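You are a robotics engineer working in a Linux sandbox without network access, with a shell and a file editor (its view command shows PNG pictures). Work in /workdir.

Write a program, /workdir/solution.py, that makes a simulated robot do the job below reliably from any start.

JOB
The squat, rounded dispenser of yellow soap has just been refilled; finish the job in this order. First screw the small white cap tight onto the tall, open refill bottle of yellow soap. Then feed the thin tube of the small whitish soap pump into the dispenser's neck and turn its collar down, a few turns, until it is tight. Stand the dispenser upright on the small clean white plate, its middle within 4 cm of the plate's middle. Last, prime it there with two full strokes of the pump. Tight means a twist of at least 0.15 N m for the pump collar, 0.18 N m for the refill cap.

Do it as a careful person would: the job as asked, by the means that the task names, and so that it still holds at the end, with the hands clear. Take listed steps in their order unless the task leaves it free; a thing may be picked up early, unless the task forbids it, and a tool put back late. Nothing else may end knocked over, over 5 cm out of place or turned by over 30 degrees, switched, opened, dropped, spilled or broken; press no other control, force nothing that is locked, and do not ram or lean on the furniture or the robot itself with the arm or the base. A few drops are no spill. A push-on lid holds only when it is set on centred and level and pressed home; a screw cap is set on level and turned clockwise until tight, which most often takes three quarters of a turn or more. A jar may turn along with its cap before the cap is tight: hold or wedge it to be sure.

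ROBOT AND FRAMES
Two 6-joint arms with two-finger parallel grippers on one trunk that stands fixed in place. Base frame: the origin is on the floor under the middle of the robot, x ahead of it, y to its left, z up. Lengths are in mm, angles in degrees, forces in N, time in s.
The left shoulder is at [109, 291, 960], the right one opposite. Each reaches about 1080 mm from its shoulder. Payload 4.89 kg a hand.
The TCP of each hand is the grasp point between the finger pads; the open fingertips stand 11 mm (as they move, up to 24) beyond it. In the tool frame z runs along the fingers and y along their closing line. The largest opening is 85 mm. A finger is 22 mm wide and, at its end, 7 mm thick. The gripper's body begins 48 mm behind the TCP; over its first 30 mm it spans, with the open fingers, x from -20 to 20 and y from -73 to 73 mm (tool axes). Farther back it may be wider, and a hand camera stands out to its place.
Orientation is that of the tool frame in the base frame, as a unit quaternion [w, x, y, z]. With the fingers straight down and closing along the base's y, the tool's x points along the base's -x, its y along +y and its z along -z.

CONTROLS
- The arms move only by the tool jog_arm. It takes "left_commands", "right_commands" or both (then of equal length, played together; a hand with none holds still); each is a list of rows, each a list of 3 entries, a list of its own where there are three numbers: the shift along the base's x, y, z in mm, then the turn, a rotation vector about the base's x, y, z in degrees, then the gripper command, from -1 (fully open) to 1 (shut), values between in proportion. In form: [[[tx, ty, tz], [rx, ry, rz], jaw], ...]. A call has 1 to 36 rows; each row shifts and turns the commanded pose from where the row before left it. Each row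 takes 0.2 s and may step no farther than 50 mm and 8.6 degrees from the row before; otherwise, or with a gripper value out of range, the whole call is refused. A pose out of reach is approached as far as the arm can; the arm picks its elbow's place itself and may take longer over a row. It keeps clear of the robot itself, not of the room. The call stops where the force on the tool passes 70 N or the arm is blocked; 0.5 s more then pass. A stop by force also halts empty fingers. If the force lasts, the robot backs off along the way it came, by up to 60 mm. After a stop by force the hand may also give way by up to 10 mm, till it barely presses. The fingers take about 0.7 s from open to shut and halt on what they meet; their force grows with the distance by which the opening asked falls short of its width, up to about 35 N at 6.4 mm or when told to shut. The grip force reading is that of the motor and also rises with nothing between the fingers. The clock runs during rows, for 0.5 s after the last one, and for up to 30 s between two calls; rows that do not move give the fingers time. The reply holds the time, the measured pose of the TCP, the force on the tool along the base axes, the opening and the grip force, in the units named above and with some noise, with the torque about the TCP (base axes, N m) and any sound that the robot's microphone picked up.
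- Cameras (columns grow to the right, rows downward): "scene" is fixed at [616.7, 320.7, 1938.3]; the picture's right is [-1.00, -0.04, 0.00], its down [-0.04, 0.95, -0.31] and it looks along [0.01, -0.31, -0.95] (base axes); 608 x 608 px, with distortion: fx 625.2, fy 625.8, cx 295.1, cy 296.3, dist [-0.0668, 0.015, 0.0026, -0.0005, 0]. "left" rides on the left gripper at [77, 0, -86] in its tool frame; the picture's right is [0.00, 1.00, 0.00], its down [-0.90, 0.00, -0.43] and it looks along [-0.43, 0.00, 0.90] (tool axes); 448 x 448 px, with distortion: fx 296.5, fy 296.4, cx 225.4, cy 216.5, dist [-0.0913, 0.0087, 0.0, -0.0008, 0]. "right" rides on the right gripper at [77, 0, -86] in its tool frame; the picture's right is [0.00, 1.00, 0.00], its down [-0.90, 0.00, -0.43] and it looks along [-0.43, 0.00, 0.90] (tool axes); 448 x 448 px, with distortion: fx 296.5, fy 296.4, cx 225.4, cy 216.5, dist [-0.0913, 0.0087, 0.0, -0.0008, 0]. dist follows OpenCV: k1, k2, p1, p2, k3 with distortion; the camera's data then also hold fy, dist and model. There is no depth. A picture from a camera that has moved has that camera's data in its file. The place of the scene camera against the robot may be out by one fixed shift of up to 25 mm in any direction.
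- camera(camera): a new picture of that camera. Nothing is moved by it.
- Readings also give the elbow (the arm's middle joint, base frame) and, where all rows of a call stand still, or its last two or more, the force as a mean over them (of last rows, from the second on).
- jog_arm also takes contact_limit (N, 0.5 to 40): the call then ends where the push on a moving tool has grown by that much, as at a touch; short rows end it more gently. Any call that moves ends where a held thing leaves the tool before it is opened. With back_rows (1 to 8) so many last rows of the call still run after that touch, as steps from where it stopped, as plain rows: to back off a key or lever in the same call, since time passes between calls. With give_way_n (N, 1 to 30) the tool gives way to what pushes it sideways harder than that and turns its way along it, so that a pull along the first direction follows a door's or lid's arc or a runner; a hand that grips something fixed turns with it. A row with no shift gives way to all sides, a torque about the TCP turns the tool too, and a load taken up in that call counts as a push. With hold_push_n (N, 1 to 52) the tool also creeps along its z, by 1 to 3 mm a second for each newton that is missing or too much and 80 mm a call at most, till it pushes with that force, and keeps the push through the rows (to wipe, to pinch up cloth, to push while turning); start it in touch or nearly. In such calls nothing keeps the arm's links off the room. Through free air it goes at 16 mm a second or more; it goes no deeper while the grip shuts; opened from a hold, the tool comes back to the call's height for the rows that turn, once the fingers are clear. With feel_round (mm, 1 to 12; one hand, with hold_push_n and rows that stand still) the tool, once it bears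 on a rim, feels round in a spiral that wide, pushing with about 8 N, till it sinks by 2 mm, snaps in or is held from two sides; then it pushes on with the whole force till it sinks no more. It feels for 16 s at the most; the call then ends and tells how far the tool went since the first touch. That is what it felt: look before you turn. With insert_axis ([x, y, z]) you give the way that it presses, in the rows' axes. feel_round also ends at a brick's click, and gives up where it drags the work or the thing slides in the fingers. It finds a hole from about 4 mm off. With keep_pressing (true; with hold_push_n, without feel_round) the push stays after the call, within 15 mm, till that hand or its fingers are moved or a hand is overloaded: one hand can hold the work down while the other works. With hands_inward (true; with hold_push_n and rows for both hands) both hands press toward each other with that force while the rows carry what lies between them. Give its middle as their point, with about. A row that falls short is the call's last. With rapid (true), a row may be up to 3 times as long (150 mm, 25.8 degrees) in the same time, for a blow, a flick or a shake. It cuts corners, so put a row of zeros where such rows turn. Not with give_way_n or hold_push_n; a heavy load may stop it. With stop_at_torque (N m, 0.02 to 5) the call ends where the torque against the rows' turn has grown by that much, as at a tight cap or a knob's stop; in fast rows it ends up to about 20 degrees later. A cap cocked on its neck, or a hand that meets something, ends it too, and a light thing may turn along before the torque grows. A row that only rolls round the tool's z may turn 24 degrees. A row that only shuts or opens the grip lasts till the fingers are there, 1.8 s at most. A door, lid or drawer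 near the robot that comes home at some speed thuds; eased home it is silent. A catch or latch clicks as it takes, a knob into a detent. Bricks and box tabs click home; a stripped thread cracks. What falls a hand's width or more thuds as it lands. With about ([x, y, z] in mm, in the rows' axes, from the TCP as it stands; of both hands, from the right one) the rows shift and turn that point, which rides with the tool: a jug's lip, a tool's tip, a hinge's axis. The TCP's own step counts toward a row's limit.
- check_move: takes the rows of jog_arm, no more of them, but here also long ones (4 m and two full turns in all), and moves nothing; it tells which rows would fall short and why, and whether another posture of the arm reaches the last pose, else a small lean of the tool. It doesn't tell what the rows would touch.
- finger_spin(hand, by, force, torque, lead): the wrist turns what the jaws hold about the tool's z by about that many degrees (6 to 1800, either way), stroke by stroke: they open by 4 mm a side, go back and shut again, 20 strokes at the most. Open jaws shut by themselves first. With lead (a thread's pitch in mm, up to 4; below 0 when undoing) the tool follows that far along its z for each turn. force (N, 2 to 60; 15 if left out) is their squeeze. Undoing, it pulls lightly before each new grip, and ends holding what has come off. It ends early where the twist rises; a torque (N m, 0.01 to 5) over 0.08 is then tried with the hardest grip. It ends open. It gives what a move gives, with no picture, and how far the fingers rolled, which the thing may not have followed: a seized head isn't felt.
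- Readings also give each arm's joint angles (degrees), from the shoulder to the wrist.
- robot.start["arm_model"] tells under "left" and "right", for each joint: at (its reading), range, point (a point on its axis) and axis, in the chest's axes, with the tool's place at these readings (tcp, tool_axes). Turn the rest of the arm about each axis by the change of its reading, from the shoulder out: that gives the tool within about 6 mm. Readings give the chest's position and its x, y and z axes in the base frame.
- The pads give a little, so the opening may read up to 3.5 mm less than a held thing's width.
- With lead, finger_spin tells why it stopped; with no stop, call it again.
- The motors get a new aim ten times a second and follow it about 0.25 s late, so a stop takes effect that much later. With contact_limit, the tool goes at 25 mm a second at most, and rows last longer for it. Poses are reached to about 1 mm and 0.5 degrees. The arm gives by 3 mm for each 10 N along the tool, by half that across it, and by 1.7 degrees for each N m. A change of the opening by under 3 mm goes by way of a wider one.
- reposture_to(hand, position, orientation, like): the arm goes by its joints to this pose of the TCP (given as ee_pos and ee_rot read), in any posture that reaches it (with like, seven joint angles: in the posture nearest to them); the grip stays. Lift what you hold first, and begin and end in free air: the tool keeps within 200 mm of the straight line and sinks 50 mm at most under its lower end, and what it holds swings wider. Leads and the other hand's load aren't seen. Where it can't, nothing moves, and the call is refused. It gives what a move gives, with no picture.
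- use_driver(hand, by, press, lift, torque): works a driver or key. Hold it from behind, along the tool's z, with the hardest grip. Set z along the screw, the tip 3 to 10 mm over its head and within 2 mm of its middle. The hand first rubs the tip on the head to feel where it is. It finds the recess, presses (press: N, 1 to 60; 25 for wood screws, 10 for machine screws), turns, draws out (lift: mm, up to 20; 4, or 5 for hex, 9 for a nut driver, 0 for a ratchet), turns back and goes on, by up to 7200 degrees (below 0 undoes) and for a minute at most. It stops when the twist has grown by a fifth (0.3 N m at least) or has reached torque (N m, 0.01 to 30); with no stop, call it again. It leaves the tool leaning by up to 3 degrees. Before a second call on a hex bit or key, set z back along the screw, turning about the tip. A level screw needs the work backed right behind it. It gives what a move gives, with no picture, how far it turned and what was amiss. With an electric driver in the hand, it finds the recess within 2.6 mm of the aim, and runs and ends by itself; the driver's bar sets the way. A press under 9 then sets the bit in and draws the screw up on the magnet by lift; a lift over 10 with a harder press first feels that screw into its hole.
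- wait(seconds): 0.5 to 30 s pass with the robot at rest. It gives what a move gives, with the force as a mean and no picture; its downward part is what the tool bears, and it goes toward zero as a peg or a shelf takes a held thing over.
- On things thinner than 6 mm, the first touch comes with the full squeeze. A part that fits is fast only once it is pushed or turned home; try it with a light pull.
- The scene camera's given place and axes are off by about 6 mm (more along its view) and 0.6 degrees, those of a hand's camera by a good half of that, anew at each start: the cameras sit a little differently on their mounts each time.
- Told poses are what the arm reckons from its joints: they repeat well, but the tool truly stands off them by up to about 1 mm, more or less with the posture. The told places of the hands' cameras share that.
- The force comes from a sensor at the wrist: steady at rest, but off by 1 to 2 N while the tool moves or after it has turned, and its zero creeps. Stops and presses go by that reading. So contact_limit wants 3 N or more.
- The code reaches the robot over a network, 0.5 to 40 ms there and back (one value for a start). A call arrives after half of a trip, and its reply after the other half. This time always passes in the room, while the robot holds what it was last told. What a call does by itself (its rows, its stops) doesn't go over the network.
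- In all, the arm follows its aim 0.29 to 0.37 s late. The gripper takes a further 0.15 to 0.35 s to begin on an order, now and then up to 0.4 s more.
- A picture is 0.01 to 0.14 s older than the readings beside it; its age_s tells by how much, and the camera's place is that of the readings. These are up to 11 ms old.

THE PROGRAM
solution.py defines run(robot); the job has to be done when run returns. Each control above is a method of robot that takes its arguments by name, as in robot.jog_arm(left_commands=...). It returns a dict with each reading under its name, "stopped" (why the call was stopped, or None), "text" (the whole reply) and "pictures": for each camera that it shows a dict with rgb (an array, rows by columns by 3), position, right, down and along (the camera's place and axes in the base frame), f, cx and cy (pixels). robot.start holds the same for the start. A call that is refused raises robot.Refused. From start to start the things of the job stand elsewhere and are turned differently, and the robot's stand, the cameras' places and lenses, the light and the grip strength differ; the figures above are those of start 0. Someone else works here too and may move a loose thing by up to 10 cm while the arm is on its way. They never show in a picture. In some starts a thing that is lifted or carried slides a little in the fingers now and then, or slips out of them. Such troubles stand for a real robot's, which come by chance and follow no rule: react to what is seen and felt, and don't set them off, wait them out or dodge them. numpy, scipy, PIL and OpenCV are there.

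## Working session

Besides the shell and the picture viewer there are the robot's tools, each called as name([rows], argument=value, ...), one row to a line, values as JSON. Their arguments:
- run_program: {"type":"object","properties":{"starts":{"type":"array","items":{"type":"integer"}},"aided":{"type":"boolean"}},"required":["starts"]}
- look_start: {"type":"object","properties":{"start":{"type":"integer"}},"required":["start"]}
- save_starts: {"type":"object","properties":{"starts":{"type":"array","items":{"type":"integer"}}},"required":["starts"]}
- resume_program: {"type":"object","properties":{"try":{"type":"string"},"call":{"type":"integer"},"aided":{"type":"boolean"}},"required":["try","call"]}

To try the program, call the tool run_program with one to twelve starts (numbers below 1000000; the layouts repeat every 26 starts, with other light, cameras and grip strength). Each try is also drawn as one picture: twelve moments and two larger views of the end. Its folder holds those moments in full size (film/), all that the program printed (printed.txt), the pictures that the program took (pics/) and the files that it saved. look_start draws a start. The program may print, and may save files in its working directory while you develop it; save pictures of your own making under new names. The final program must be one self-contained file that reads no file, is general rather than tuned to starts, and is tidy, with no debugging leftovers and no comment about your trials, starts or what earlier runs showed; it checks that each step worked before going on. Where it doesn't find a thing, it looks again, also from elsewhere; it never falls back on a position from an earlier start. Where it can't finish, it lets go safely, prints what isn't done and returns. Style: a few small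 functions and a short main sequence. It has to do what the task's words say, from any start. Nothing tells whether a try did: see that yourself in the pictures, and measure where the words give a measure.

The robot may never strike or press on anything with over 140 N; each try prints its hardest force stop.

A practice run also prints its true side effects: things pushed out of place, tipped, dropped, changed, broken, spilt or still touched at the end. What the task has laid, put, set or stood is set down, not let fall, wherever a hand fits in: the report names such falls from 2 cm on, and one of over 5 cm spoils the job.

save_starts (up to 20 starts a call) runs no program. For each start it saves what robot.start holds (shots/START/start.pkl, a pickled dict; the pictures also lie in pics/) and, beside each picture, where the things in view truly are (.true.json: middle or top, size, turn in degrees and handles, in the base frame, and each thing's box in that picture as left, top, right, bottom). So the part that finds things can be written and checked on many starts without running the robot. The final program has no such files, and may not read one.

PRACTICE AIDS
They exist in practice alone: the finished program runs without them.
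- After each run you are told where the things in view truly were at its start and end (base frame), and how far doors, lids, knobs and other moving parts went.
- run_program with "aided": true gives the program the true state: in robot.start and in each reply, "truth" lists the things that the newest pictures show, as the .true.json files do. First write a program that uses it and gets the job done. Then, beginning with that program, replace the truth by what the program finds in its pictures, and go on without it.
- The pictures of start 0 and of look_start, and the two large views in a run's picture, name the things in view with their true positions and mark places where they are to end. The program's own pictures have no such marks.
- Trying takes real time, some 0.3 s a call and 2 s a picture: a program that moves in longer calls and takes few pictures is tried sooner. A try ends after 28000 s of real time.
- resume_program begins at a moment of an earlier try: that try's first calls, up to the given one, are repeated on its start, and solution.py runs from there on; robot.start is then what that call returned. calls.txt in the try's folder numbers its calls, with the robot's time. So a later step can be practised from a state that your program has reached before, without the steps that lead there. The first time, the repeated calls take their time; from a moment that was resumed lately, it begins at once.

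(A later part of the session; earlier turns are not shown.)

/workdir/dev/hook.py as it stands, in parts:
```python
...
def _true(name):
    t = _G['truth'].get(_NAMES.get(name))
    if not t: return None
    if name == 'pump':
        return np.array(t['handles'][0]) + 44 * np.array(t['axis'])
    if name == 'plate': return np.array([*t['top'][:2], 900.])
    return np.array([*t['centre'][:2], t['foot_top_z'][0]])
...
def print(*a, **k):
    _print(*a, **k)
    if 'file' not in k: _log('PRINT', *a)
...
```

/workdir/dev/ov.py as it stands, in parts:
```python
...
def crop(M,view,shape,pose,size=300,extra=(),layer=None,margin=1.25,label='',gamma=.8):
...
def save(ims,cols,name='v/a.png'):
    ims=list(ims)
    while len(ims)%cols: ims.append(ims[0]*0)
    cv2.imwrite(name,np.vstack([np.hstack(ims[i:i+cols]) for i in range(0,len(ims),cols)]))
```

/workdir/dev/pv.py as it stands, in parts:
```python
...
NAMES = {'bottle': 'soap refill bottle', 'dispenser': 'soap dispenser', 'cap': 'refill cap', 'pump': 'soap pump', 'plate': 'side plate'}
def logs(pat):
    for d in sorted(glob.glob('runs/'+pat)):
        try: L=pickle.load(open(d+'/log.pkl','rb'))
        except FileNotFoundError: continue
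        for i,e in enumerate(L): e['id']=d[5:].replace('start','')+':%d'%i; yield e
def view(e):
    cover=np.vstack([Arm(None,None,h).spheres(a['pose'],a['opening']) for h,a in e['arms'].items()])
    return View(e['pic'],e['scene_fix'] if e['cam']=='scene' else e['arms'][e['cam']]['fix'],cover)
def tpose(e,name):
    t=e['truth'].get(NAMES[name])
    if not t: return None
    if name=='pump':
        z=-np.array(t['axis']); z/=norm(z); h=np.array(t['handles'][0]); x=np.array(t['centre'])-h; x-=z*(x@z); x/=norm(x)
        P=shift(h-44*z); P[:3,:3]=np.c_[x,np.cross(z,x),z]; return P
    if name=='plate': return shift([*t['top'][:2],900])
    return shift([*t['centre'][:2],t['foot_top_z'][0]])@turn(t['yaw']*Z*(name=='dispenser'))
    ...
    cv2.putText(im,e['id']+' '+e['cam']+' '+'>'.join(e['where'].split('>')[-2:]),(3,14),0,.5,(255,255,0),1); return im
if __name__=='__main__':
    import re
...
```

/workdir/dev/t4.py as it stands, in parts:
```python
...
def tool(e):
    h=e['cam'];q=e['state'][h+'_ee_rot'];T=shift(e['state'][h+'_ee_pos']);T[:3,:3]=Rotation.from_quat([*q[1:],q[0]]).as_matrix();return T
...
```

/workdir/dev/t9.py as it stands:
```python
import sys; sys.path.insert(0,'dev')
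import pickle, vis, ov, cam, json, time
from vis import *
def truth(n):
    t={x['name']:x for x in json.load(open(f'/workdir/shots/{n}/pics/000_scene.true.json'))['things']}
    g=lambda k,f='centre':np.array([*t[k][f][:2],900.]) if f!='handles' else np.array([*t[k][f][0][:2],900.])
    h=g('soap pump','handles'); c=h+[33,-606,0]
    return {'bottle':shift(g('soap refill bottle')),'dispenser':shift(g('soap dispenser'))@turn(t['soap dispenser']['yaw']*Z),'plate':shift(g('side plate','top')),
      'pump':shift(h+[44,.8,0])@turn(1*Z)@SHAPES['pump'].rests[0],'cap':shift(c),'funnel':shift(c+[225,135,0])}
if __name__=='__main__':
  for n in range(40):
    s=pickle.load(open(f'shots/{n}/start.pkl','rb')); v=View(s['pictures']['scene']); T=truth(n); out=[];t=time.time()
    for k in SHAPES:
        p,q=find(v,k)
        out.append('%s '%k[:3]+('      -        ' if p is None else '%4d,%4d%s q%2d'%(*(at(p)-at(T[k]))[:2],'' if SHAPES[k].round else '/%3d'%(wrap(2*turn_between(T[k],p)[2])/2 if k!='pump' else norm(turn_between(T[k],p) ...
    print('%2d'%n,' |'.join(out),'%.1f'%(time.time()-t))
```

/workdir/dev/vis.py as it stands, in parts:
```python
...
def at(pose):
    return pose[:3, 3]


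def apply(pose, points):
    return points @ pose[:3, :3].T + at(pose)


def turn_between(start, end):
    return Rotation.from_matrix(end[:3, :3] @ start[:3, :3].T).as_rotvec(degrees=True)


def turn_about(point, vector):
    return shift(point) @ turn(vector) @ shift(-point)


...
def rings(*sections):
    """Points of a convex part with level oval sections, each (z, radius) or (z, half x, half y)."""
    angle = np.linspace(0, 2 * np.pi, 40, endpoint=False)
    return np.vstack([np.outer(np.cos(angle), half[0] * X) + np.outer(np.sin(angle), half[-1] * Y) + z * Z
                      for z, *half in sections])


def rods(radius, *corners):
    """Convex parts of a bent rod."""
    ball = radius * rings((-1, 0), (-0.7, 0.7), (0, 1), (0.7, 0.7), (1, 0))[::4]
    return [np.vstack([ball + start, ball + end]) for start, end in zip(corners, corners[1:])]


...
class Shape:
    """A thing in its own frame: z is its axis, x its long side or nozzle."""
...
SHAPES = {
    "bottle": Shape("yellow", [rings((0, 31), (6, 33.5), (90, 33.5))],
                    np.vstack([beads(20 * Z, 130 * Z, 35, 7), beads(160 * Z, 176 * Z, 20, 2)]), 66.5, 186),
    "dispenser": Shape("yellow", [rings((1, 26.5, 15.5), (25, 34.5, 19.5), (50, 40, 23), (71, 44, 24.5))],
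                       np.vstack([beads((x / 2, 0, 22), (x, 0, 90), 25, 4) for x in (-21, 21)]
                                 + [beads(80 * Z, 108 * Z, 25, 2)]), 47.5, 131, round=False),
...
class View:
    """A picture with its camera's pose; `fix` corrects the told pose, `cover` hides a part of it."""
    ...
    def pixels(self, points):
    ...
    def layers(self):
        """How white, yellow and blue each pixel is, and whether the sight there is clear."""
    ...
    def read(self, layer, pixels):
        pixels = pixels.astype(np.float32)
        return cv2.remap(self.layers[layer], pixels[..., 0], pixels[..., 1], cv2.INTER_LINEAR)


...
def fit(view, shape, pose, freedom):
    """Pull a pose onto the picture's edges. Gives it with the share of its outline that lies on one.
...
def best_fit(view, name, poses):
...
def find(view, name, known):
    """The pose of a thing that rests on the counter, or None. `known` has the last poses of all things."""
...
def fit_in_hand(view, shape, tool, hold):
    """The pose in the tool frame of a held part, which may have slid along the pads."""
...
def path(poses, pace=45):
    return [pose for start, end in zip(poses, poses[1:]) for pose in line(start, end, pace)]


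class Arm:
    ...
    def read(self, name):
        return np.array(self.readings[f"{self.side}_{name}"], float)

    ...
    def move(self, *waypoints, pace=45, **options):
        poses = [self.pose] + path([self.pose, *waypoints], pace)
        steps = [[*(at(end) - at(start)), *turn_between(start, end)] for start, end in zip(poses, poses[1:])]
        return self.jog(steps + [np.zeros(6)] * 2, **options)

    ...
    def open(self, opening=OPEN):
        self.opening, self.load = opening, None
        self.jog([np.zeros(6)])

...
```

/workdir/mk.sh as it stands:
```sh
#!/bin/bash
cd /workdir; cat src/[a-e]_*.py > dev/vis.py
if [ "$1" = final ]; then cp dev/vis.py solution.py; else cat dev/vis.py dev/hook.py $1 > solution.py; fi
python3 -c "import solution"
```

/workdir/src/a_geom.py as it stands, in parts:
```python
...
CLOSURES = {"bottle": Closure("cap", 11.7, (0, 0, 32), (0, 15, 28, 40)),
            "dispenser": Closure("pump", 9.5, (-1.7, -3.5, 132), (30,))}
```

```bash
cd /workdir && python3 - <<'EOF'
import sys; sys.path.insert(0,'dev')
from pv import *
for e in logs('013_start12'):
    t=e['truth'].get('side plate')
    if t and 'top' not in t: print(e['id'],t); break
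EOF
sed -i "s/shift(\[\*t\['top'\]\[:2\],900\])/shift([*t.get('top',t.get('centre'))[:2],900])/" dev/pv.py; sed -i "s/np.array(\[\*t\['top'\]\[:2\], 900.\])/np.array([*t.get('top', t.get('centre'))[:2], 900.])/" dev/hook.py; python3 dev/t14.py
```

```text
013_12:1 {'name': 'side plate', 'centre': [762.0, 58.0, 910.0], 'size': [200.0, 197.0, 20.0], 'yaw': -14.0, 'tilt': 0, 'foot_top_z': [900.0, 920.0]}
013_start0  |  215 in0.87 [1.2 1.7 0.4 1.  0.6] |  341 in0.91 [1.3 1.6 0.6 1.1 0.7] | 1166 in0.83 [1.2 1.6 0.5 1.1 0.8]
013_start12  |  127 in0.82 [12.4  0.9  0.2  0.9  1. ] |  194 in0.90 [12.2  0.8  0.2  0.9  1.4] |  751 in0.84 [12.2  0.8  0.2  0.8  1.5]
013_start14  |  226 in0.83 [1.2 0.8 0.1 0.5 0.6] |  275 in0.93 [1.3 0.8 0.2 0.6 0.8] |  957 in0.86 [1.2 0.9 0.1 0.4 0.9]
013_start3  |  156 in0.93 [0.8 1.6 0.5 0.8 0.9] |  248 in0.99 [1.  1.5 0.4 0.7 1. ] |  829 in0.92 [1.1 1.5 0.4 0.8 1.1]
014_start1  |  174 in0.86 [1.4 0.7 1.1 1.5 1. ] |  272 in0.88 [1.4 0.7 1.1 1.6 1.1] |  903 in0.86 [1.3 0.6 1.1 1.4 0.9]
014_start10  |  191 in0.91 [1.5 1.8 0.9 9.6 1.8] |  300 in0.90 [ 1.5  2.   0.8 10.1  1.9] | 1015 in0.88 [1.4 1.9 0.9 9.8 1.9]
014_start11  |  169 in0.84 [0.3 0.9 0.8 0.4 0.8] |  259 in0.94 [0.4 0.8 0.6 0.6 0.9] |  910 in0.90 [0.4 0.7 0.6 0.7 1.1]
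014_start13  |  151 in0.96 [0.8 1.6 1.3 0.7 1.1] |  228 in0.98 [0.7 1.5 1.2 0.9 1.4] |  776 in0.93 [0.7 1.5 1.2 0.7 1.2]
014_start15  |  187 in0.84 [1.4 1.3 0.6 3.2 0.8] |  303 in0.94 [1.3 1.2 0.7 3.  0.5] | 1053 in0.86 [1.4 1.2 0.7 3.1 0.6]
014_start2  |  136 in0.92 [1.6 1.3 2.2 8.2 1.7] |  263 in0.98 [1.6 1.4 2.2 7.7 1.6] |  873 in0.91 [1.5 1.3 2.3 7.3 1.1]
014_start4  |  211 in0.92 [1.4 2.1 0.5 2.3 0.3] |  326 in0.96 [1.6 2.2 0.4 2.6 0. ] | 1014 in0.93 [1.6 2.2 0.5 2.6 0.1]
014_start5  |  148 in0.80 [0.3 1.  0.2 5.2 0.5] |  266 in0.89 [0.5 1.1 0.2 5.1 0.6] |  909 in0.83 [0.3 1.  0.3 5.1 0.6]
014_start6  |  157 in0.89 [0.2 1.3 0.7 2.4 1.7] |  254 in0.91 [0.1 0.9 0.6 2.2 1.6] |  914 in0.88 [0.  1.  0.7 2.3 1.9]
014_start7  |  151 in0.81 [1.2 1.4 0.5 1.1 0.4] |  235 in0.91 [1.1 1.2 0.6 1.1 0.7] |  845 in0.88 [1.3 1.2 0.6 1.1 0.6]
014_start8  |  161 in0.92 [0.9 1.1 1.1 1.1 2.9] |  296 in0.92 [1.  1.2 0.9 0.8 3. ] | 1018 in0.87 [1.  1.1 1.  0.9 3. ]
014_start9  |  194 in0.97 [1.5 1.6 2.4 2.1 2.8] |  287 in0.99 [1.5 1.9 2.5 2.3 3.2] |  807 in0.97 [1.5 1.7 2.7 2.2 2.8]
```

```bash
cd /workdir && python3 - <<'EOF'
import sys; sys.path.insert(0,'dev')
from pv import *
ims=[]
for e in logs('01[34]_*'):
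    if e['where'].endswith('close_vessel>search>survey') or e['where'].endswith('plate>search>survey'):
        if '_13:' in e['id']: continue
        v=view(e)
        for n in ('bottle','dispenser'):
            p=find(v,n,e['things']); T=tpose(e,n)
            er=norm(at(p)-at(T)) if p is not None else 99
            if er>2.6: ims.append(ov.crop(vis,v,SHAPES[n],p if p is not None else T,220,margin=1.8,label='%s %.1f q%.2f'%(e['id'],er,best_fit(v,n,[p if p is not None else T])[1])))
print(len(ims)); ov.save(ims[:24],8)
EOF
```

```text
11
```

View /workdir/v/a.png

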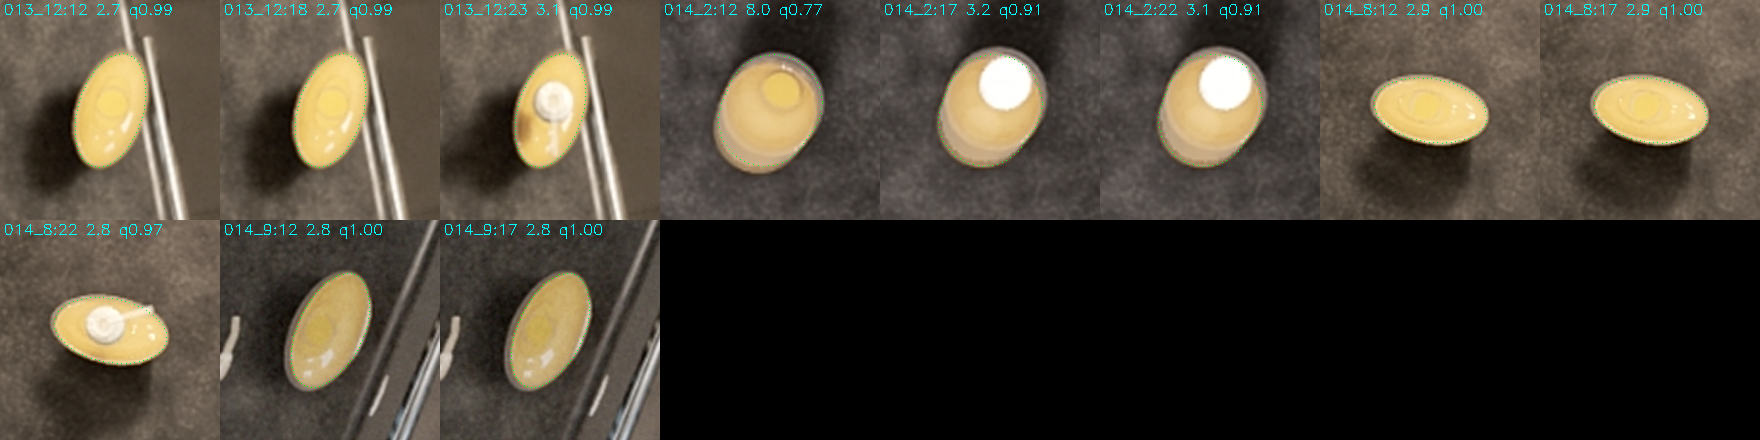

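```bash
cd /workdir && cat > dev/t15.py <<'EOF'
import sys; sys.path.insert(0,'dev')
from pv import *
ims=[]
for n,w in (('bottle','cap_bottle'),('dispenser','fit_pump')):
  for e in logs('01[34]_*'):
    if e['where']==w+'>close_vessel>look_down' and not ('_13:' in e['id'] and not e['id'].endswith(':14')):
        v=view(e); T=tpose(e,n); S=Shape('yellow',[rings((SHAPES[n].top,12))],None)
        ims.append(ov.crop(vis,v,S,T,220,margin=2.2,label=e['id']))
ov.save(ims,8)
EOF
python3 dev/t15.py
```

```text
(no output)
```

View /workdir/v/a.png

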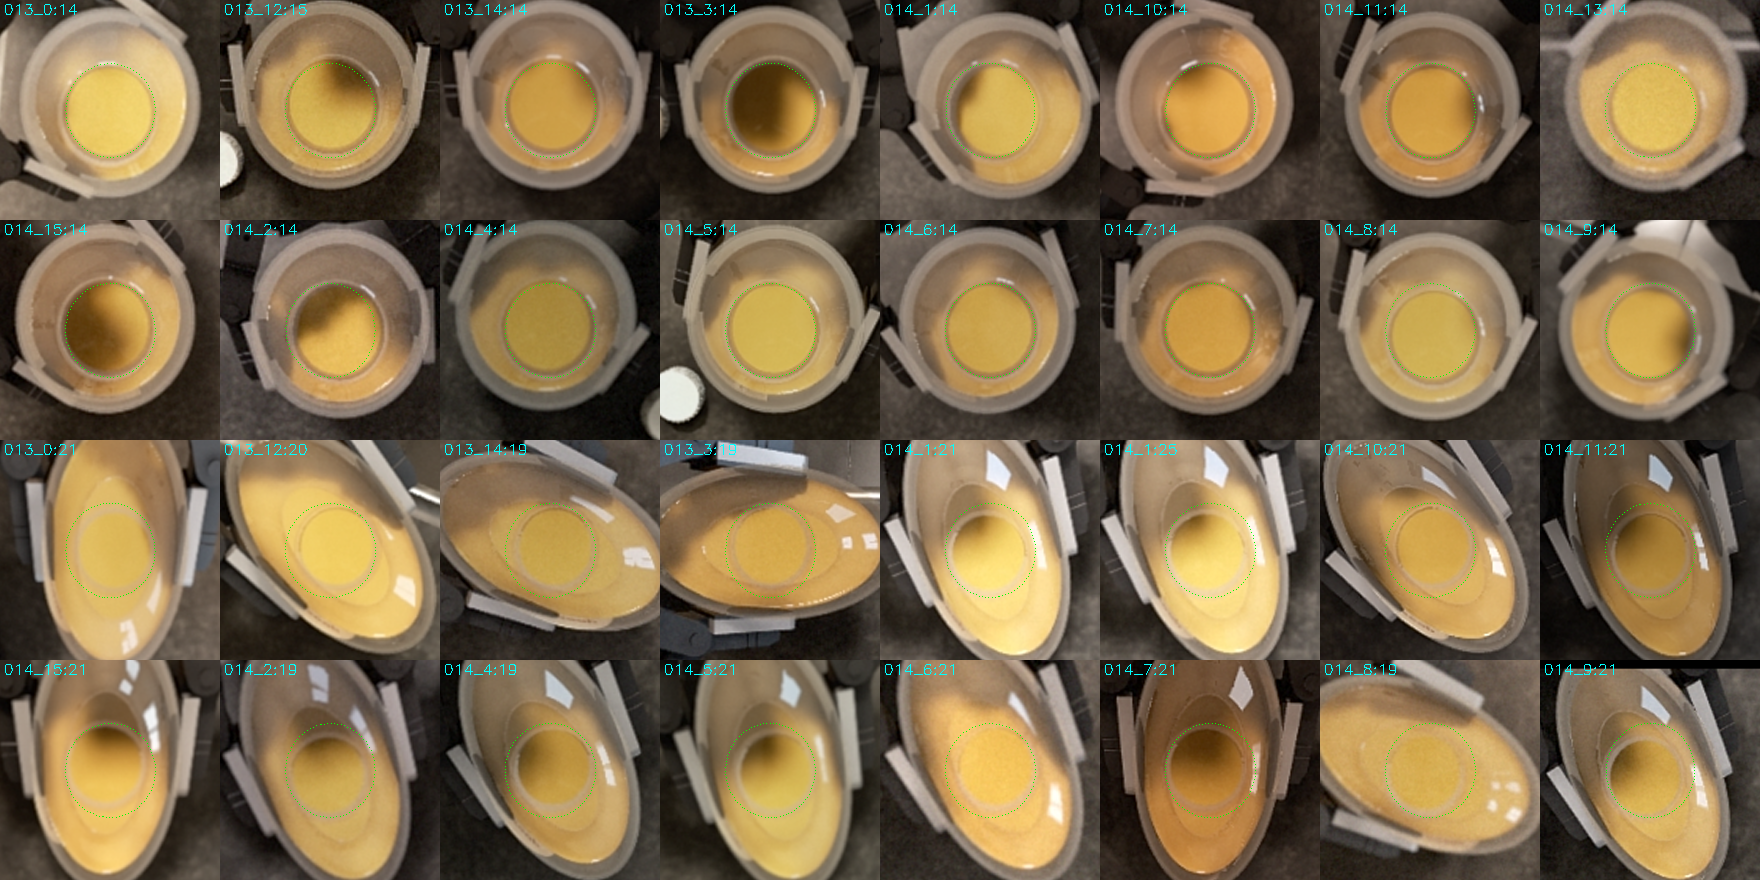

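```bash
cd /workdir && cat > dev/t16.py <<'EOF'
import sys; sys.path.insert(0,'dev')
from pv import *
def mouth(view, centre, r, layer):
    centres = centre + np.array(list(product(np.arange(-10, 10, 0.25), np.arange(-10, 10, 0.25), [0])))
    inner, outer = (view.read(layer, view.pixels(centres[:, None] + rings((0, r + side)))) for side in (-0.7, 0.7))
    scores = np.tanh((inner - outer) / 0.05).mean(axis=1)
    return centres[scores.argmax()], scores.max()
for n,w,Zs,Rs in (('bottle','cap_bottle',(170,178,186),(11,11.5,12,12.5)),('dispenser','fit_pump',(116,122,128),(9,9.5,10,10.5))):
  E=[e for e in logs('01[34]_*') if e['where']==w+'>close_vessel>look_down']; V=[view(e) for e in E]
  for v in V:
    rgb=cv2.GaussianBlur(np.array(v.picture['rgb'],np.float32),(0,0),.7); v.layers['sat']=1-(rgb[...,2]+10)/(rgb[...,0]+10)
  print(n,'prior',np.array([norm(at(e['things'][n])-at(tpose(e,n))) for e in E]))
  for layer in ('sat',):
   for z in Zs:
    for r in Rs:
        R=[mouth(v,at(e['things'][n])+z*Z,r,layer) for e,v in zip(E,V)]
        er=np.array([norm((c-at(tpose(e,n)))[:2]) for (c,s),e in zip(R,E)]); sc=np.array([s for c,s in R])
        print(layer,z,r,'err %.2f max %.2f score %.2f min %.2f'%(er.mean(),er.max(),sc.mean(),sc.min()))
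EOF
python3 dev/t16.py
```

```text
bottle prior [0.6 0.8 0.4 0.6 1.  0.8 0.3 2.  1.7 2.3 2.4 2.6 7.  0.4 0.8 1.  0.9 0.5 1.4]
sat 170 11 err 2.68 max 5.30 score 0.56 min 0.51
sat 170 11.5 err 1.16 max 2.21 score 0.71 min 0.59
sat 170 12 err 1.26 max 2.36 score 0.84 min 0.72
sat 170 12.5 err 1.04 max 2.67 score 0.93 min 0.87
sat 178 11 err 1.35 max 2.38 score 0.76 min 0.63
sat 178 11.5 err 1.13 max 2.47 score 0.88 min 0.77
sat 178 12 err 1.02 max 2.36 score 0.96 min 0.91
sat 178 12.5 err 1.00 max 2.32 score 0.98 min 0.96
sat 186 11 err 1.19 max 2.60 score 0.91 min 0.83
sat 186 11.5 err 1.10 max 2.26 score 0.97 min 0.95
sat 186 12 err 1.20 max 2.38 score 0.98 min 0.95
sat 186 12.5 err 1.17 max 2.21 score 0.87 min 0.68
dispenser prior [0.5 1.6 0.7 0.1 1.2 1.1 0.9 0.5 0.4 1.8 0.5 0.8 1.2 0.1 1.3 2.1]
sat 116 9 err 3.54 max 9.67 score 0.59 min 0.49
sat 116 9.5 err 1.44 max 2.26 score 0.82 min 0.61
sat 116 10 err 1.39 max 2.29 score 0.95 min 0.75
sat 116 10.5 err 1.40 max 2.26 score 0.97 min 0.87
sat 122 9 err 1.41 max 2.09 score 0.77 min 0.57
sat 122 9.5 err 1.40 max 2.29 score 0.94 min 0.72
sat 122 10 err 1.38 max 2.26 score 0.97 min 0.87
sat 122 10.5 err 1.40 max 2.45 score 0.95 min 0.87
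sat 128 9 err 1.42 max 2.29 score 0.92 min 0.70
sat 128 9.5 err 1.40 max 2.16 score 0.97 min 0.87
sat 128 10 err 1.39 max 2.26 score 0.96 min 0.88
sat 128 10.5 err 2.67 max 11.32 score 0.63 min 0.39
```

```bash
cd /workdir && cat > dev/t17.py <<'EOF'
exec(open('dev/t16.py').read().split('for n,w,Zs')[0])
import re
for n,w,z,r in (('bottle','cap_bottle',178,12.3),('dispenser','fit_pump',122,10)):
  for e in logs('01[34]_*'):
    if e['where']!=w+'>close_vessel>look_down' or '_13:' in e['id']: continue
    v=view(e); rgb=cv2.GaussianBlur(np.array(v.picture['rgb'],np.float32),(0,0),.7); v.layers['sat']=1-(rgb[...,2]+10)/(rgb[...,0]+10)
    c,s=mouth(v,at(e['things'][n])+z*Z,r,'sat'); T=tpose(e,n); er=c-at(T); er[2]=0; P=e['arms'][e['cam']]['pose']
    tr=open('runs/%s/trace.txt'%e['id'].split(':')[0].replace('_','_start')).read()
    pe=[np.array(m.split(),float)[:2] for m in re.findall(w+r'>close_vessel>set_on>(?:travel>)?move.*? err \[([^]]*)\]',tr)][-2:]
    pe=np.mean(pe,0); pr=(at(e['things'][n])-at(T))[:2]
    print(e['id'],'mouth',er[:2],'tool',(er@P[:3,:3])[:2],'prior',pr,'part',pe,'net mouth %.1f prior %.1f'%(norm(er[:2]-pe),norm(pr-pe)),'feel',len(re.findall(w+r'>close_vessel>set_on 3',tr)), e['truth'][NAMES[n]]['tilt'])
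EOF
python3 dev/t17.py
```

```text
013_0:14 mouth [-0.1 -1. ] tool [-0.9 -0.3] prior [-0.6  0. ] part [-0.2 -0.3] net mouth 0.7 prior 0.5 feel 0 0
013_12:15 mouth [-0.3  0.6] tool [0.5 0.4] prior [-0.8  0.3] part [0.8 1.1] net mouth 1.2 prior 1.8 feel 1 0
013_14:14 mouth [-0.2  0.8] tool [0.6 0.5] prior [-0.4  0. ] part [-0.3 -0.2] net mouth 1.0 prior 0.2 feel 0 0
013_3:14 mouth [-0.6  1.2] tool [0.6 1.2] prior [-0.3  0.5] part [-0.1  0.3] net mouth 1.0 prior 0.3 feel 0 0
014_1:14 mouth [1.3 0.2] tool [-0.5  1.2] prior [ 0.8 -0.5] part [0.8 0.1] net mouth 0.5 prior 0.6 feel 1 0
014_10:14 mouth [-0.5 -0.4] tool [-0.5 -0.4] prior [-0.8  0.1] part [-0.8 -0.8] net mouth 0.4 prior 0.9 feel 0 0
014_11:14 mouth [0.8 0.6] tool [-0.8  0.6] prior [ 0.3 -0.2] part [-0.2 -0.1] net mouth 1.1 prior 0.4 feel 0 0
014_15:14 mouth [-0.9  0.1] tool [ 0.7 -0.5] prior [-2.6  0.1] part [-1.1 -0.2] net mouth 0.4 prior 1.6 feel 1 0
014_2:14 mouth [1.9 1.2] tool [-0.7  2.2] prior [ 6.2 -3.3] part [2.  0.2] net mouth 1.0 prior 5.5 feel 2 0
014_4:14 mouth [-0.6 -0.4] tool [ 0.5 -0.6] prior [-0.4 -0.1] part [ 1.2 -0.7] net mouth 1.8 prior 1.7 feel 0 0
014_5:14 mouth [0.7 0.5] tool [-0.5  0.7] prior [-0.8  0. ] part [2.2 0.1] net mouth 1.6 prior 3.1 feel 1 0
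014_6:14 mouth [ 0.3 -0.1] tool [-0.2  0.3] prior [-0.9 -0.3] part [-0.4 -0.5] net mouth 0.9 prior 0.6 feel 0 0
014_7:14 mouth [-0.3 -0.4] tool [ 0.1 -0.5] prior [0.7 0.6] part [-0.6  0.7] net mouth 1.2 prior 1.3 feel 1 0
014_8:14 mouth [2.  0.9] tool [-2.   0.9] prior [ 0.5 -0.1] part [1.1 0.7] net mouth 0.9 prior 1.0 feel 1 0
014_9:14 mouth [1.2 0.3] tool [-1.2 -0.2] prior [ 1. -1.] part [0.5 0.1] net mouth 0.8 prior 1.1 feel 1 0
013_0:21 mouth [-1.3 -0.1] tool [0.3 1.3] prior [ 0.5 -0.1] part [-0.2  0.2] net mouth 1.1 prior 0.7 feel 1 0
013_12:20 mouth [-1.4  1.1] tool [1.  1.5] prior [-1.4 -0.7] part [-0.7  0.3] net mouth 1.1 prior 1.3 feel 1 1
013_14:19 mouth [-1.   1.3] tool [1.  1.3] prior [ 0.2 -0.7] part [-1.6 -2.5] net mouth 3.9 prior 2.6 feel 1 0
013_3:19 mouth [-0.9  0.2] tool [0.9 0.2] prior [ 0.1 -0.1] part [-0.6 -1.5] net mouth 1.7 prior 1.5 feel 1 1
014_1:21 mouth [ 0.9 -0.4] tool [-0.9 -0.4] prior [1.1 0.3] part [0.1 0.2] net mouth 1.0 prior 1.0 feel 1 1
014_1:25 mouth [ 0.5 -0.9] tool [-0.5 -0.9] prior [ 0.3 -0.2] part [0.1 0.2] net mouth 1.2 prior 0.4 feel 1 1
014_10:21 mouth [-1.2  0.8] tool [1.2 0.8] prior [ 0.1 -0.9] part [-0.2  0.2] net mouth 1.2 prior 1.1 feel 1 1
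014_11:21 mouth [0.5 0.2] tool [-0.5  0.2] prior [ 0.5 -0.1] part [0.3 0.3] net mouth 0.2 prior 0.5 feel 1 0
014_15:21 mouth [-1.4 -1.1] tool [ 1.4 -1.1] prior [ 0.1 -0.4] part [1.1 0.4] net mouth 2.9 prior 1.3 feel 1 1
014_2:19 mouth [ 1.3 -1.1] tool [-1.6 -0.6] prior [ 1.8 -0.1] part [ 1.2 -0.4] net mouth 0.6 prior 0.7 feel 1 1
014_4:19 mouth [-0.6  1. ] tool [0.6 1. ] prior [-0.1  0.5] part [-0.1  0.2] net mouth 1.0 prior 0.3 feel 1 0
014_5:21 mouth [0.5 1.2] tool [-0.5  1.2] prior [0.7 0.5] part [-0.5  0.1] net mouth 1.4 prior 1.2 feel 1 0
014_6:21 mouth [-1.2  1.1] tool [0.7 1.4] prior [0.8 0.8] part [0.1 0.5] net mouth 1.4 prior 0.8 feel 1 1
014_7:21 mouth [-0.1 -1. ] tool [ 0.4 -0.9] prior [-0.1 -0. ] part [-0.3 -0.7] net mouth 0.4 prior 0.7 feel 1 2
014_8:19 mouth [ 1.6 -0.5] tool [-0.9 -1.4] prior [ 0.8 -1. ] part [0.8 1.1] net mouth 1.8 prior 2.1 feel 2 1
014_9:21 mouth [ 1.6 -1.6] tool [-1.6 -1.6] prior [2.1 0.1] part [-0.2 -0.8] net mouth 1.9 prior 2.4 feel 1 1
```

```bash
cd /workdir && cat > dev/t18.py <<'EOF'
import sys; sys.path.insert(0,'dev')
from pv import *
ims=[]; n=sys.argv[1]
for e in logs(sys.argv[2] if len(sys.argv)>2 else '01[34]_*'):
    a=e['arms'].get(e['cam'])
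    if a and a['load']==n:
        v=View(e['pic'],a['fix']); T=tpose(e,n); P=a['pose']
        h=fit_in_hand(v,SHAPES[n],P,a['hold']); K,F=P@a['hold'],P@h
        tip=np.array([0,0,-107. if n=='pump' else 9]); tt=apply(T,tip) if n=='pump' else np.array(e['truth'][NAMES[n]]['centre'])
        print(e['id'],'kin',at(K)-at(T),apply(K,tip)-tt,'fit',at(F)-at(T),apply(F,tip)-tt,turn_between(a['hold'],h))
        ims.append(ov.crop(vis,v,SHAPES[n],F,290,margin=1.15 if n=='pump' else 1.6,label=e['id']))
ov.save(ims[:18],6)
EOF
python3 dev/t18.py pump
```

```text
013_0:23 kin [ 0.3 -0.  -0.2] [-0.2  0.3 -0.2] fit [-1.3  0.4  2.4] [-1.9 -1.5  2.5] [ 1.3  1.2 -0.7]
013_12:22 kin [ 0.9  0.1 -0.1] [ 1.   0.1 -0. ] fit [-0.2  1.1  1.3] [-0.7  1.   0.4] [-0.6  0.6  0.4]
013_14:21 kin [ 0.7  0.6 -2.8] [ 0.9  0.1 -3.1] fit [-1.1  0.5  1.7] [-1.1 -0.3  0.8] [ 3.1  0.4 -1.8]
013_3:21 kin [-0.1  0.4 -0.8] [-0.3  0.9 -0.8] fit [-0.2  1.7  2.5] [-1.2  0.3  2.6] [ 3.2  1.1 -1.8]
014_1:27 kin [ 0.5  1.4 -0.6] [-0.1  2.3  0.1] fit [-1.3 -1.4  1.4] [-3.4 -2.9 -2.4] [ 0.6  2.8 -0.3]
014_10:23 kin [0.3 0.4 0.4] [1.1 0.7 0.4] fit [0.3 1.6 2.7] [1.2 2.1 2.7] [ 2.6 -0.1 -1.5]
014_11:23 kin [0.4 0.4 0.3] [1.3 0.2 1. ] fit [-0.4 -0.6  1. ] [-0.  -1.5  0.3] [ 2.4  0.9 -1.4]
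014_15:23 kin [-0.3  0.2  0. ] [-1.   0.6 -0.1] fit [-2.3 -0.5  0.6] [-3.8 -1.4 -2.2] [ 2.   1.6 -1.1]
014_2:21 kin [ 2.3  0.9 -1. ] [ 2.1  1.2 -0.8] fit [ 0.8 -0.3  2.5] [ 0.1 -0.4  1.3] [ 1.9  0.9 -1.1]
014_4:21 kin [-0.2  0.5 -0.5] [-0.4  0.5 -0.5] fit [-1.9  0.3  1.5] [-3.1 -2.2  1.6] [ 1.1  1.5 -0.7]
014_5:23 kin [ 0.2  0.7 -0.9] [1.  3.6 3.5] fit [-1.5 -1.   1.3] [-3.2 -2.  -1.3] [ 1.4  4.5 -0.8]
014_6:23 kin [0.7 1.  0.2] [0.8 1.5 1.1] fit [-1.   0.1  3.7] [-1.3 -0.1  3.2] [ 3.9  0.8 -2.3]
014_7:23 kin [-0.4 -0.8 -0.7] [ 2.5  6.5 -1. ] fit [-2.9 -5.1  1.6] [ -7.8 -18.1   3.5] [ 3.6 11.8 -2.1]
014_8:21 kin [ 1.8  2.7 -0.3] [-1.3 -0.8 -9.1] fit [-0.2 -1.8 -0.7] [-2.3 -3.6 -6.1] [ 3.  -2.1 -1.7]
014_9:23 kin [ 1.5  1.2 -0.7] [ 1.6  1.6 -0.1] fit [-0.2 -0.8  2.6] [-0.9 -1.3  1.3] [ 1.5  1.1 -0.9]
```

View /workdir/v/a.png

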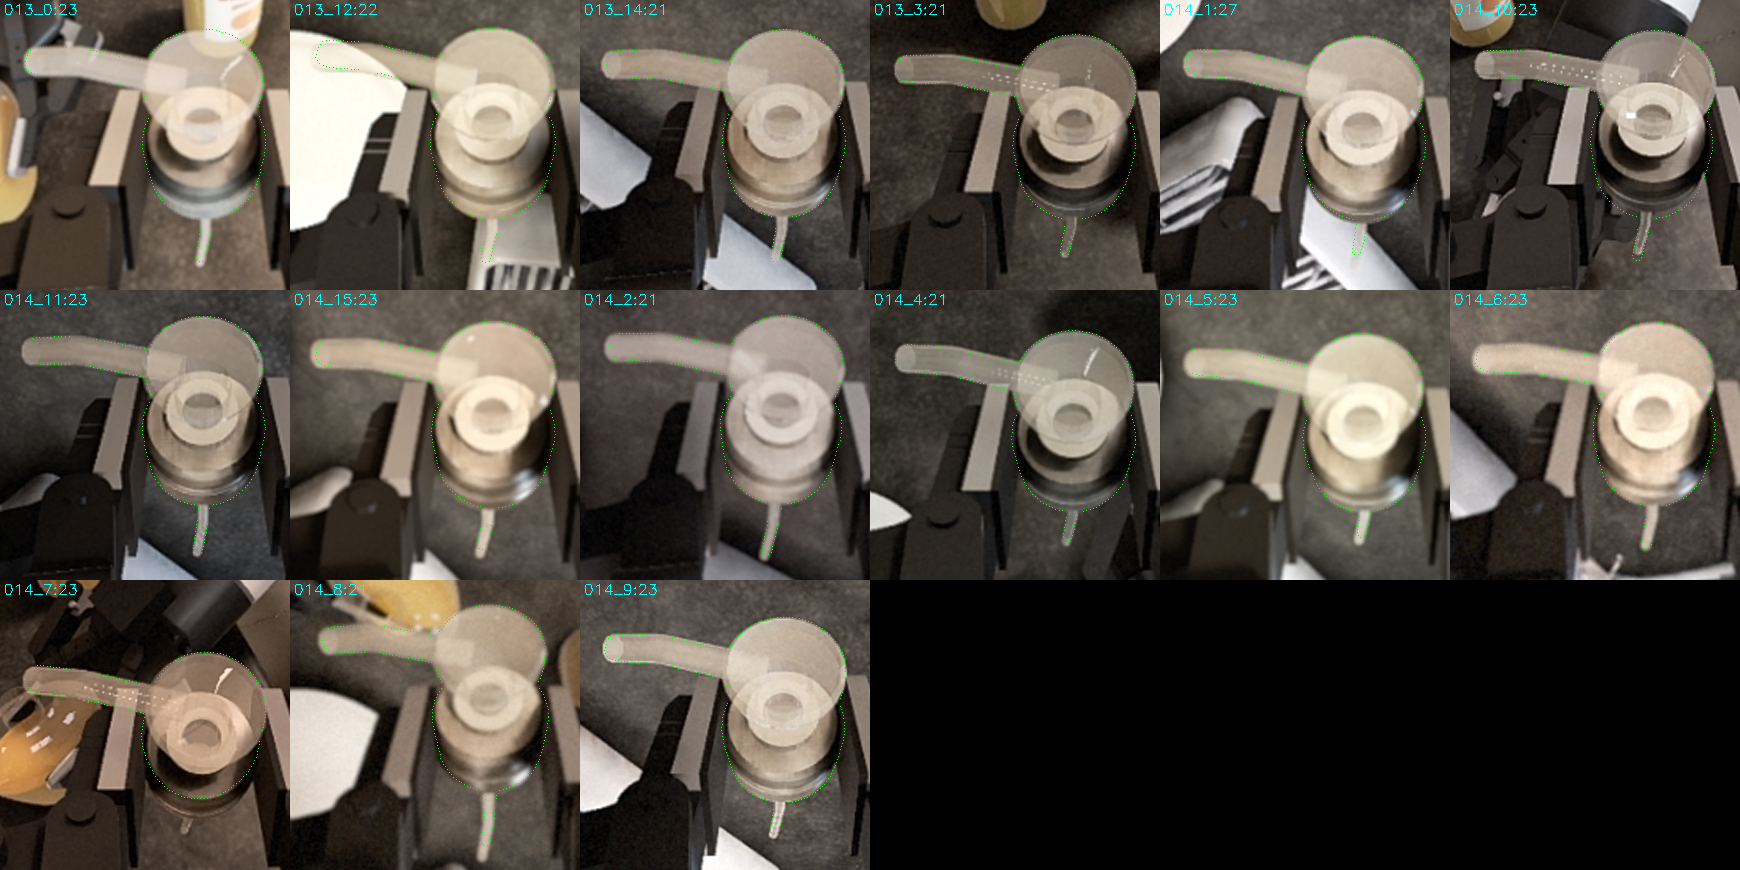

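```bash
cd /workdir && cat > dev/t19.py <<'EOF'
import sys; sys.path.insert(0,'dev')
from pv import *
from dataclasses import replace
def mk(p):
    hr,nx,cr,cz,ty,tz=p
    return replace(SHAPES['pump'],parts=[rings((cz, cr), (16, cr), (19, 12.4), (23, 8)), rings((23, 5.9), (36, 5.9)),
                   rings((36, 5.9), (40, hr), (44, hr)), rings((-20, 5.5), (0, 5.5)),
                   *rods(3, (10, 0, 39.5), (26, 0, 38.5), (nx, 0, 34.5)),
                   *rods(2, (0, 0, -20), (0, 0, -62), (1.7, ty, tz))])
def fih(view, shape, tool, hold):
    across, closing, along = tool[:3, :3].T
    pose = tool @ hold
    freedom = np.array([[*3 * across, 0, 0, 0], [*3 * along, 0, 0, 0], [*0.5 * closing, 0, 0, 0], [0, 0, 0, *1 * closing],
               [0, 0, 0, *5 * pose[:3, 2]]])
    top = apply(pose, shape.top * Z)
    R=[fit(view, shape, turn_about(top, t*closing) @ pose, freedom) for t in range(-9,10,3)]
    R=[(p,q,turn_between(pose,p)@closing) for p,q in R]
    if V: print('    ',' '.join('%.1f:%.2f'%(t,q) for p,q,t in R))
    return inv(tool)@max(R,key=lambda r:r[1]-abs(r[2])/400)[0]
E=[]
for e in logs('01[34]_*'):
    a=e['arms'].get(e['cam'])
    if a and a['load']=='pump': E.append((e,a,View(e['pic'],a['fix']),tpose(e,'pump')))
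def ev(p,show=False):
    S=mk(p); out=[]; ims=[]
    for e,a,v,T in E:
        P=a['pose']; F=P@fih(v,S,P,a['hold']); c=P[:3,1]; ax=T[:3,2]; u=np.cross(c,ax)
        d=at(F)-at(T); tl=np.degrees(F[:3,2]@u); K=P@a['hold']
        out.append([d@u,d@c,d@ax,tl,d@u-107*np.radians(tl)])
        if show: print(e['id'],np.array(out[-1]),'kin',np.array([(at(K)-at(T))@u,(at(K)-at(T))@ax,np.degrees(K[:3,2]@u)])); ims.append(ov.crop(vis,v,S,F,290,margin=1.15,label=e['id']))
    out=np.array(out); print(p,out.mean(0),out.std(0),abs(out).max(0))
    if show: ov.save(ims,6)
V=0
if __name__=='__main__':
    for p in ([11,36,14.2,0,3.5,-107],[11.2,37,14.2,0,3.5,-107],[11.2,37,13.8,0,3.5,-107],[11.2,37,13.8,1.5,3.5,-107],[11.2,37,13.8,1.5,3,-106],[11.4,37.3,13.8,1,3.5,-106]): ev(p)
    V=1; ev([11.2,37,13.8,1,3.5,-107],True)
EOF
python3 dev/t19.py
```

```text
[11, 36, 14.2, 0, 3.5, -107] [ -2.9   0.4   1.2   5.5 -13.2] [ 4.4  0.9  1.   5.  13.6] [ 9.3  1.7  2.4 13.1 33.6]
[11.2, 37, 14.2, 0, 3.5, -107] [ -4.2   0.4  -0.4   6.2 -15.8] [ 4.1  0.9  1.   4.7 12.7] [10.1  1.7  2.3 12.7 33.8]
[11.2, 37, 13.8, 0, 3.5, -107] [ -3.8   0.4  -0.1   5.8 -14.6] [ 4.2  0.9  0.9  4.7 12.8] [10.   1.7  1.9 12.8 34. ]
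[11.2, 37, 13.8, 1.5, 3.5, -107] [ -3.6   0.4  -0.    5.6 -14. ] [ 4.3  0.9  0.9  4.7 13.1] [10.1  1.7  1.8 12.8 33.9]
[11.2, 37, 13.8, 1.5, 3, -106] [ -4.1   0.3  -0.1   6.3 -16. ] [ 4.2  0.9  0.9  4.6 12.8] [10.1  1.7  1.6 12.8 34. ]
[11.4, 37.3, 13.8, 1, 3.5, -106] [ -3.8   0.3  -1.    5.4 -13.8] [ 4.1  0.9  0.9  4.6 12.8] [ 9.1  1.7  2.7 11.  29.6]
     0.2:0.88 0.2:0.88 0.1:0.88 0.1:0.88 0.2:0.87 10.5:0.89 10.4:0.88
013_0:23 [ 0.7  1.3  1.4 -0.1  0.9] kin [-0.  -0.2 -0.2]
     -0.3:0.92 -0.3:0.92 -0.4:0.92 -0.1:0.91 7.7:0.89 7.6:0.88 7.8:0.88
013_12:22 [ 1.8  1.   0.4 -0.4  2.5] kin [ 0.4 -0.9 -0.1]
     0.0:0.92 -0.1:0.92 -0.3:0.92 -0.3:0.92 -0.5:0.92 7.6:0.93 7.7:0.93
013_14:21 [1.8 1.1 1.1 0.  1.8] kin [-1.9 -2.1  0.2]
     0.9:0.84 0.8:0.85 0.6:0.85 0.5:0.84 10.5:0.92 10.5:0.92 10.5:0.91
013_3:21 [ -7.    0.6  -0.3  10.2 -26.1] kin [ 0.3 -0.8 -0.2]
     0.7:0.82 0.6:0.81 0.6:0.81 0.5:0.81 0.6:0.81 10.0:0.94 9.9:0.93
014_1:27 [ -6.7   0.   -0.5   9.5 -24.5] kin [ 0.2 -1.6 -0.5]
     -4.4:0.75 -2.8:0.77 0.4:0.86 0.2:0.84 -0.2:0.80 11.2:0.90 11.2:0.90
014_10:23 [ -8.9   0.2  -1.1  10.7 -28.9] kin [ 0.5  0.4 -0.3]
     0.7:0.89 0.7:0.88 0.6:0.88 0.5:0.88 0.5:0.87 8.6:0.91 8.7:0.92
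014_11:23 [ -6.2  -0.5  -0.9   8.2 -21.6] kin [ 0.5 -0.4 -0.4]
     1.5:0.91 1.3:0.91 1.2:0.91 1.0:0.91 0.9:0.91 8.1:0.87 9.0:0.90
014_15:23 [ 0.2  1.5  1.5  1.  -1.6] kin [ 0.  -0.   0.1]
     0.1:0.98 0.1:0.98 0.0:0.98 0.0:0.98 0.0:0.99 8.8:0.96 8.9:0.95
014_2:21 [ 2.9 -0.8  0.3 -0.1  3.1] kin [ 0.3 -2.5 -0.1]
     -15.3:0.63 0.5:0.84 0.5:0.85 0.5:0.84 0.5:0.84 9.1:0.96 9.1:0.96
014_4:21 [ -7.9   1.6  -1.9   9.1 -24.8] kin [ 0.4 -0.5  0.1]
     3.3:0.90 3.3:0.90 3.3:0.90 3.3:0.90 3.2:0.90 9.4:0.89 9.4:0.89
014_5:23 [ 0.4  0.7  0.8  0.5 -0.6] kin [-0.4 -1.1 -2.8]
     0.5:0.91 0.4:0.91 0.3:0.91 0.2:0.92 0.0:0.92 9.1:0.97 9.1:0.97
014_6:23 [ -4.4   0.4  -0.3   8.5 -20.3] kin [ 0.8 -0.9 -0.5]
     -3.6:0.69 4.6:0.79 4.6:0.79 10.6:0.91 10.5:0.92 10.5:0.91 20.8:0.88
014_7:23 [ -5.6   0.7  -0.3   6.3 -17.3] kin [-0.9 -0.8 -4.2]
     -9.4:0.37 -2.8:0.92 -2.7:0.91 -3.0:0.90 -3.0:0.92 -3.3:0.93 7.6:0.95
014_8:21 [-10.   -1.6  -0.8  12.8 -33.9] kin [ 1.1 -3.1  5.3]
     0.2:0.96 0.2:0.96 0.1:0.96 0.1:0.96 0.1:0.95 7.0:0.97 9.4:1.00
014_9:23 [ -5.4  -0.6  -0.4   9.1 -22.3] kin [ 0.4 -2.  -0.3]
[11.2, 37, 13.8, 1, 3.5, -107] [ -3.6   0.4  -0.1   5.7 -14.2] [ 4.3  0.9  0.9  4.7 13. ] [10.   1.6  1.9 12.8 33.9]
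```

```bash
cd /workdir && python3 dev/t18.py cap | sed -E 's/kin \[[^]]*\]/kin/; s/fit \[[^]]*\]/fit/'; cp src/a_geom.py /tmp/a.bak; sed -i 's/(-1.7, -3.5, 132), (30,))/(-1.7, -3.5, 132), (23,))/' src/a_geom.py; ./mk.sh; python3 dev/fake.py | cut -d' ' -f1,9- | sed -E 's/ ?dis\[[^]]*\][^ ]*$//; s/\([0-9]*s\)//g; s/  */ /g' | paste -sd'|'
```

```text
013_0:16 kin [ 0.1 -0.4  0.2] fit [ 1.5 -0.5 -1.8] [-0.  -1.9  1.3]
013_12:17 kin [ 0.4  0.8 -2.4] fit [ 1.3  1.8 -2.5] [-0.6 -3.  -1. ]
013_14:16 kin [-0.6  0.2  0.5] fit [-0.2  0.7  0.3] [-0.1 -1.7 -0.2]
013_3:16 kin [0.1 0.4 0.3] fit [-3.9  2.1 -3.9] [-12.8  -4.7 -24. ]
014_1:16 kin [0.8 0.  0.3] fit [ 2.9 -0.2 -2.3] [ 0.  -1.6  0.7]
014_10:16 kin [-0.9 -0.8 -0. ] fit [ 1.5 -0.  -2.5] [ -0.   -1.9 -14.3]
014_11:16 kin [-0.2 -0.5 -0.7] fit [ 2.4  0.5 -3.8] [ 0.  -3.9 -1.7]
014_15:16 kin [-0.4 -0.3  0. ] fit [ 0.6 -0.5 -1. ] [ -0.1  -2.2 -30.9]
014_2:16 kin [ 1.4  0.2 -0.2] fit [ 3.   0.7 -2.1] [-0.  -2.3  0.2]
014_4:16 kin [ 0.9 -0.6 -0.2] fit [ 1.  -0.9 -1.3] [ 3.8 -3.7 14.1]
014_5:16 kin [-0.5  0.4 -0.4] fit [ 1.6  0.6 -1.9] [-0.1 -1.4 -0.2]
014_6:16 kin [-0.8 -0.   0.1] fit [ 1.3  1.7 -2.2] [ 0.  -3.7  1.7]
014_7:16 kin [0.1 0.9 0.1] fit [ 2.5  0.8 -3.4] [-0.  -3.7 -1.5]
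014_8:16 kin [ 1.4  1.2 -1.7] fit [ 3.5  1.9 -3.5] [-0.  -1.4 -3.8]
014_9:16 kin [ 1.1  0.3 -0.3] fit [ 2.9  0.3 -2.6] [-0.  -2.8 -0.1]
0 !!fit_pump: there is no room to turn the pump !!Not done: screw the pump into the dispenser; stand the dispenser on the plate; prime the pump with two strokes|1 dis[-40. -0.]/59|2|3|4|5 dis[-80. 0.]/59|6 dis[ 0. -40.]/60 dis[0. 0.]/-29|7 dis[-40. -0.]/60 dis[0. 0.]/-29|8|9 dis[ 40. -80.]/-59|10 dis[-40. -40.]/-29 dis[0. 0.]/-29|11 dis[-0. -0.]/60 dis[0. 0.]/-30|12|13 dis[ 40. -40.]/-60|14 bot[-40. -0.]/0|15 dis[-40. 0.]/-30 dis[ 0. -0.]/-29|16|17|18 dis[40. 40.]/-90|19|20|21|22 dis[ 40. -40.]/29|23 dis[-40. 40.]/-60|24 dis[ -0. -40.]/60 dis[-0. 0.]/-29|25 dis[ 40. -80.]/29 dis[ 0. -0.]/-29
```

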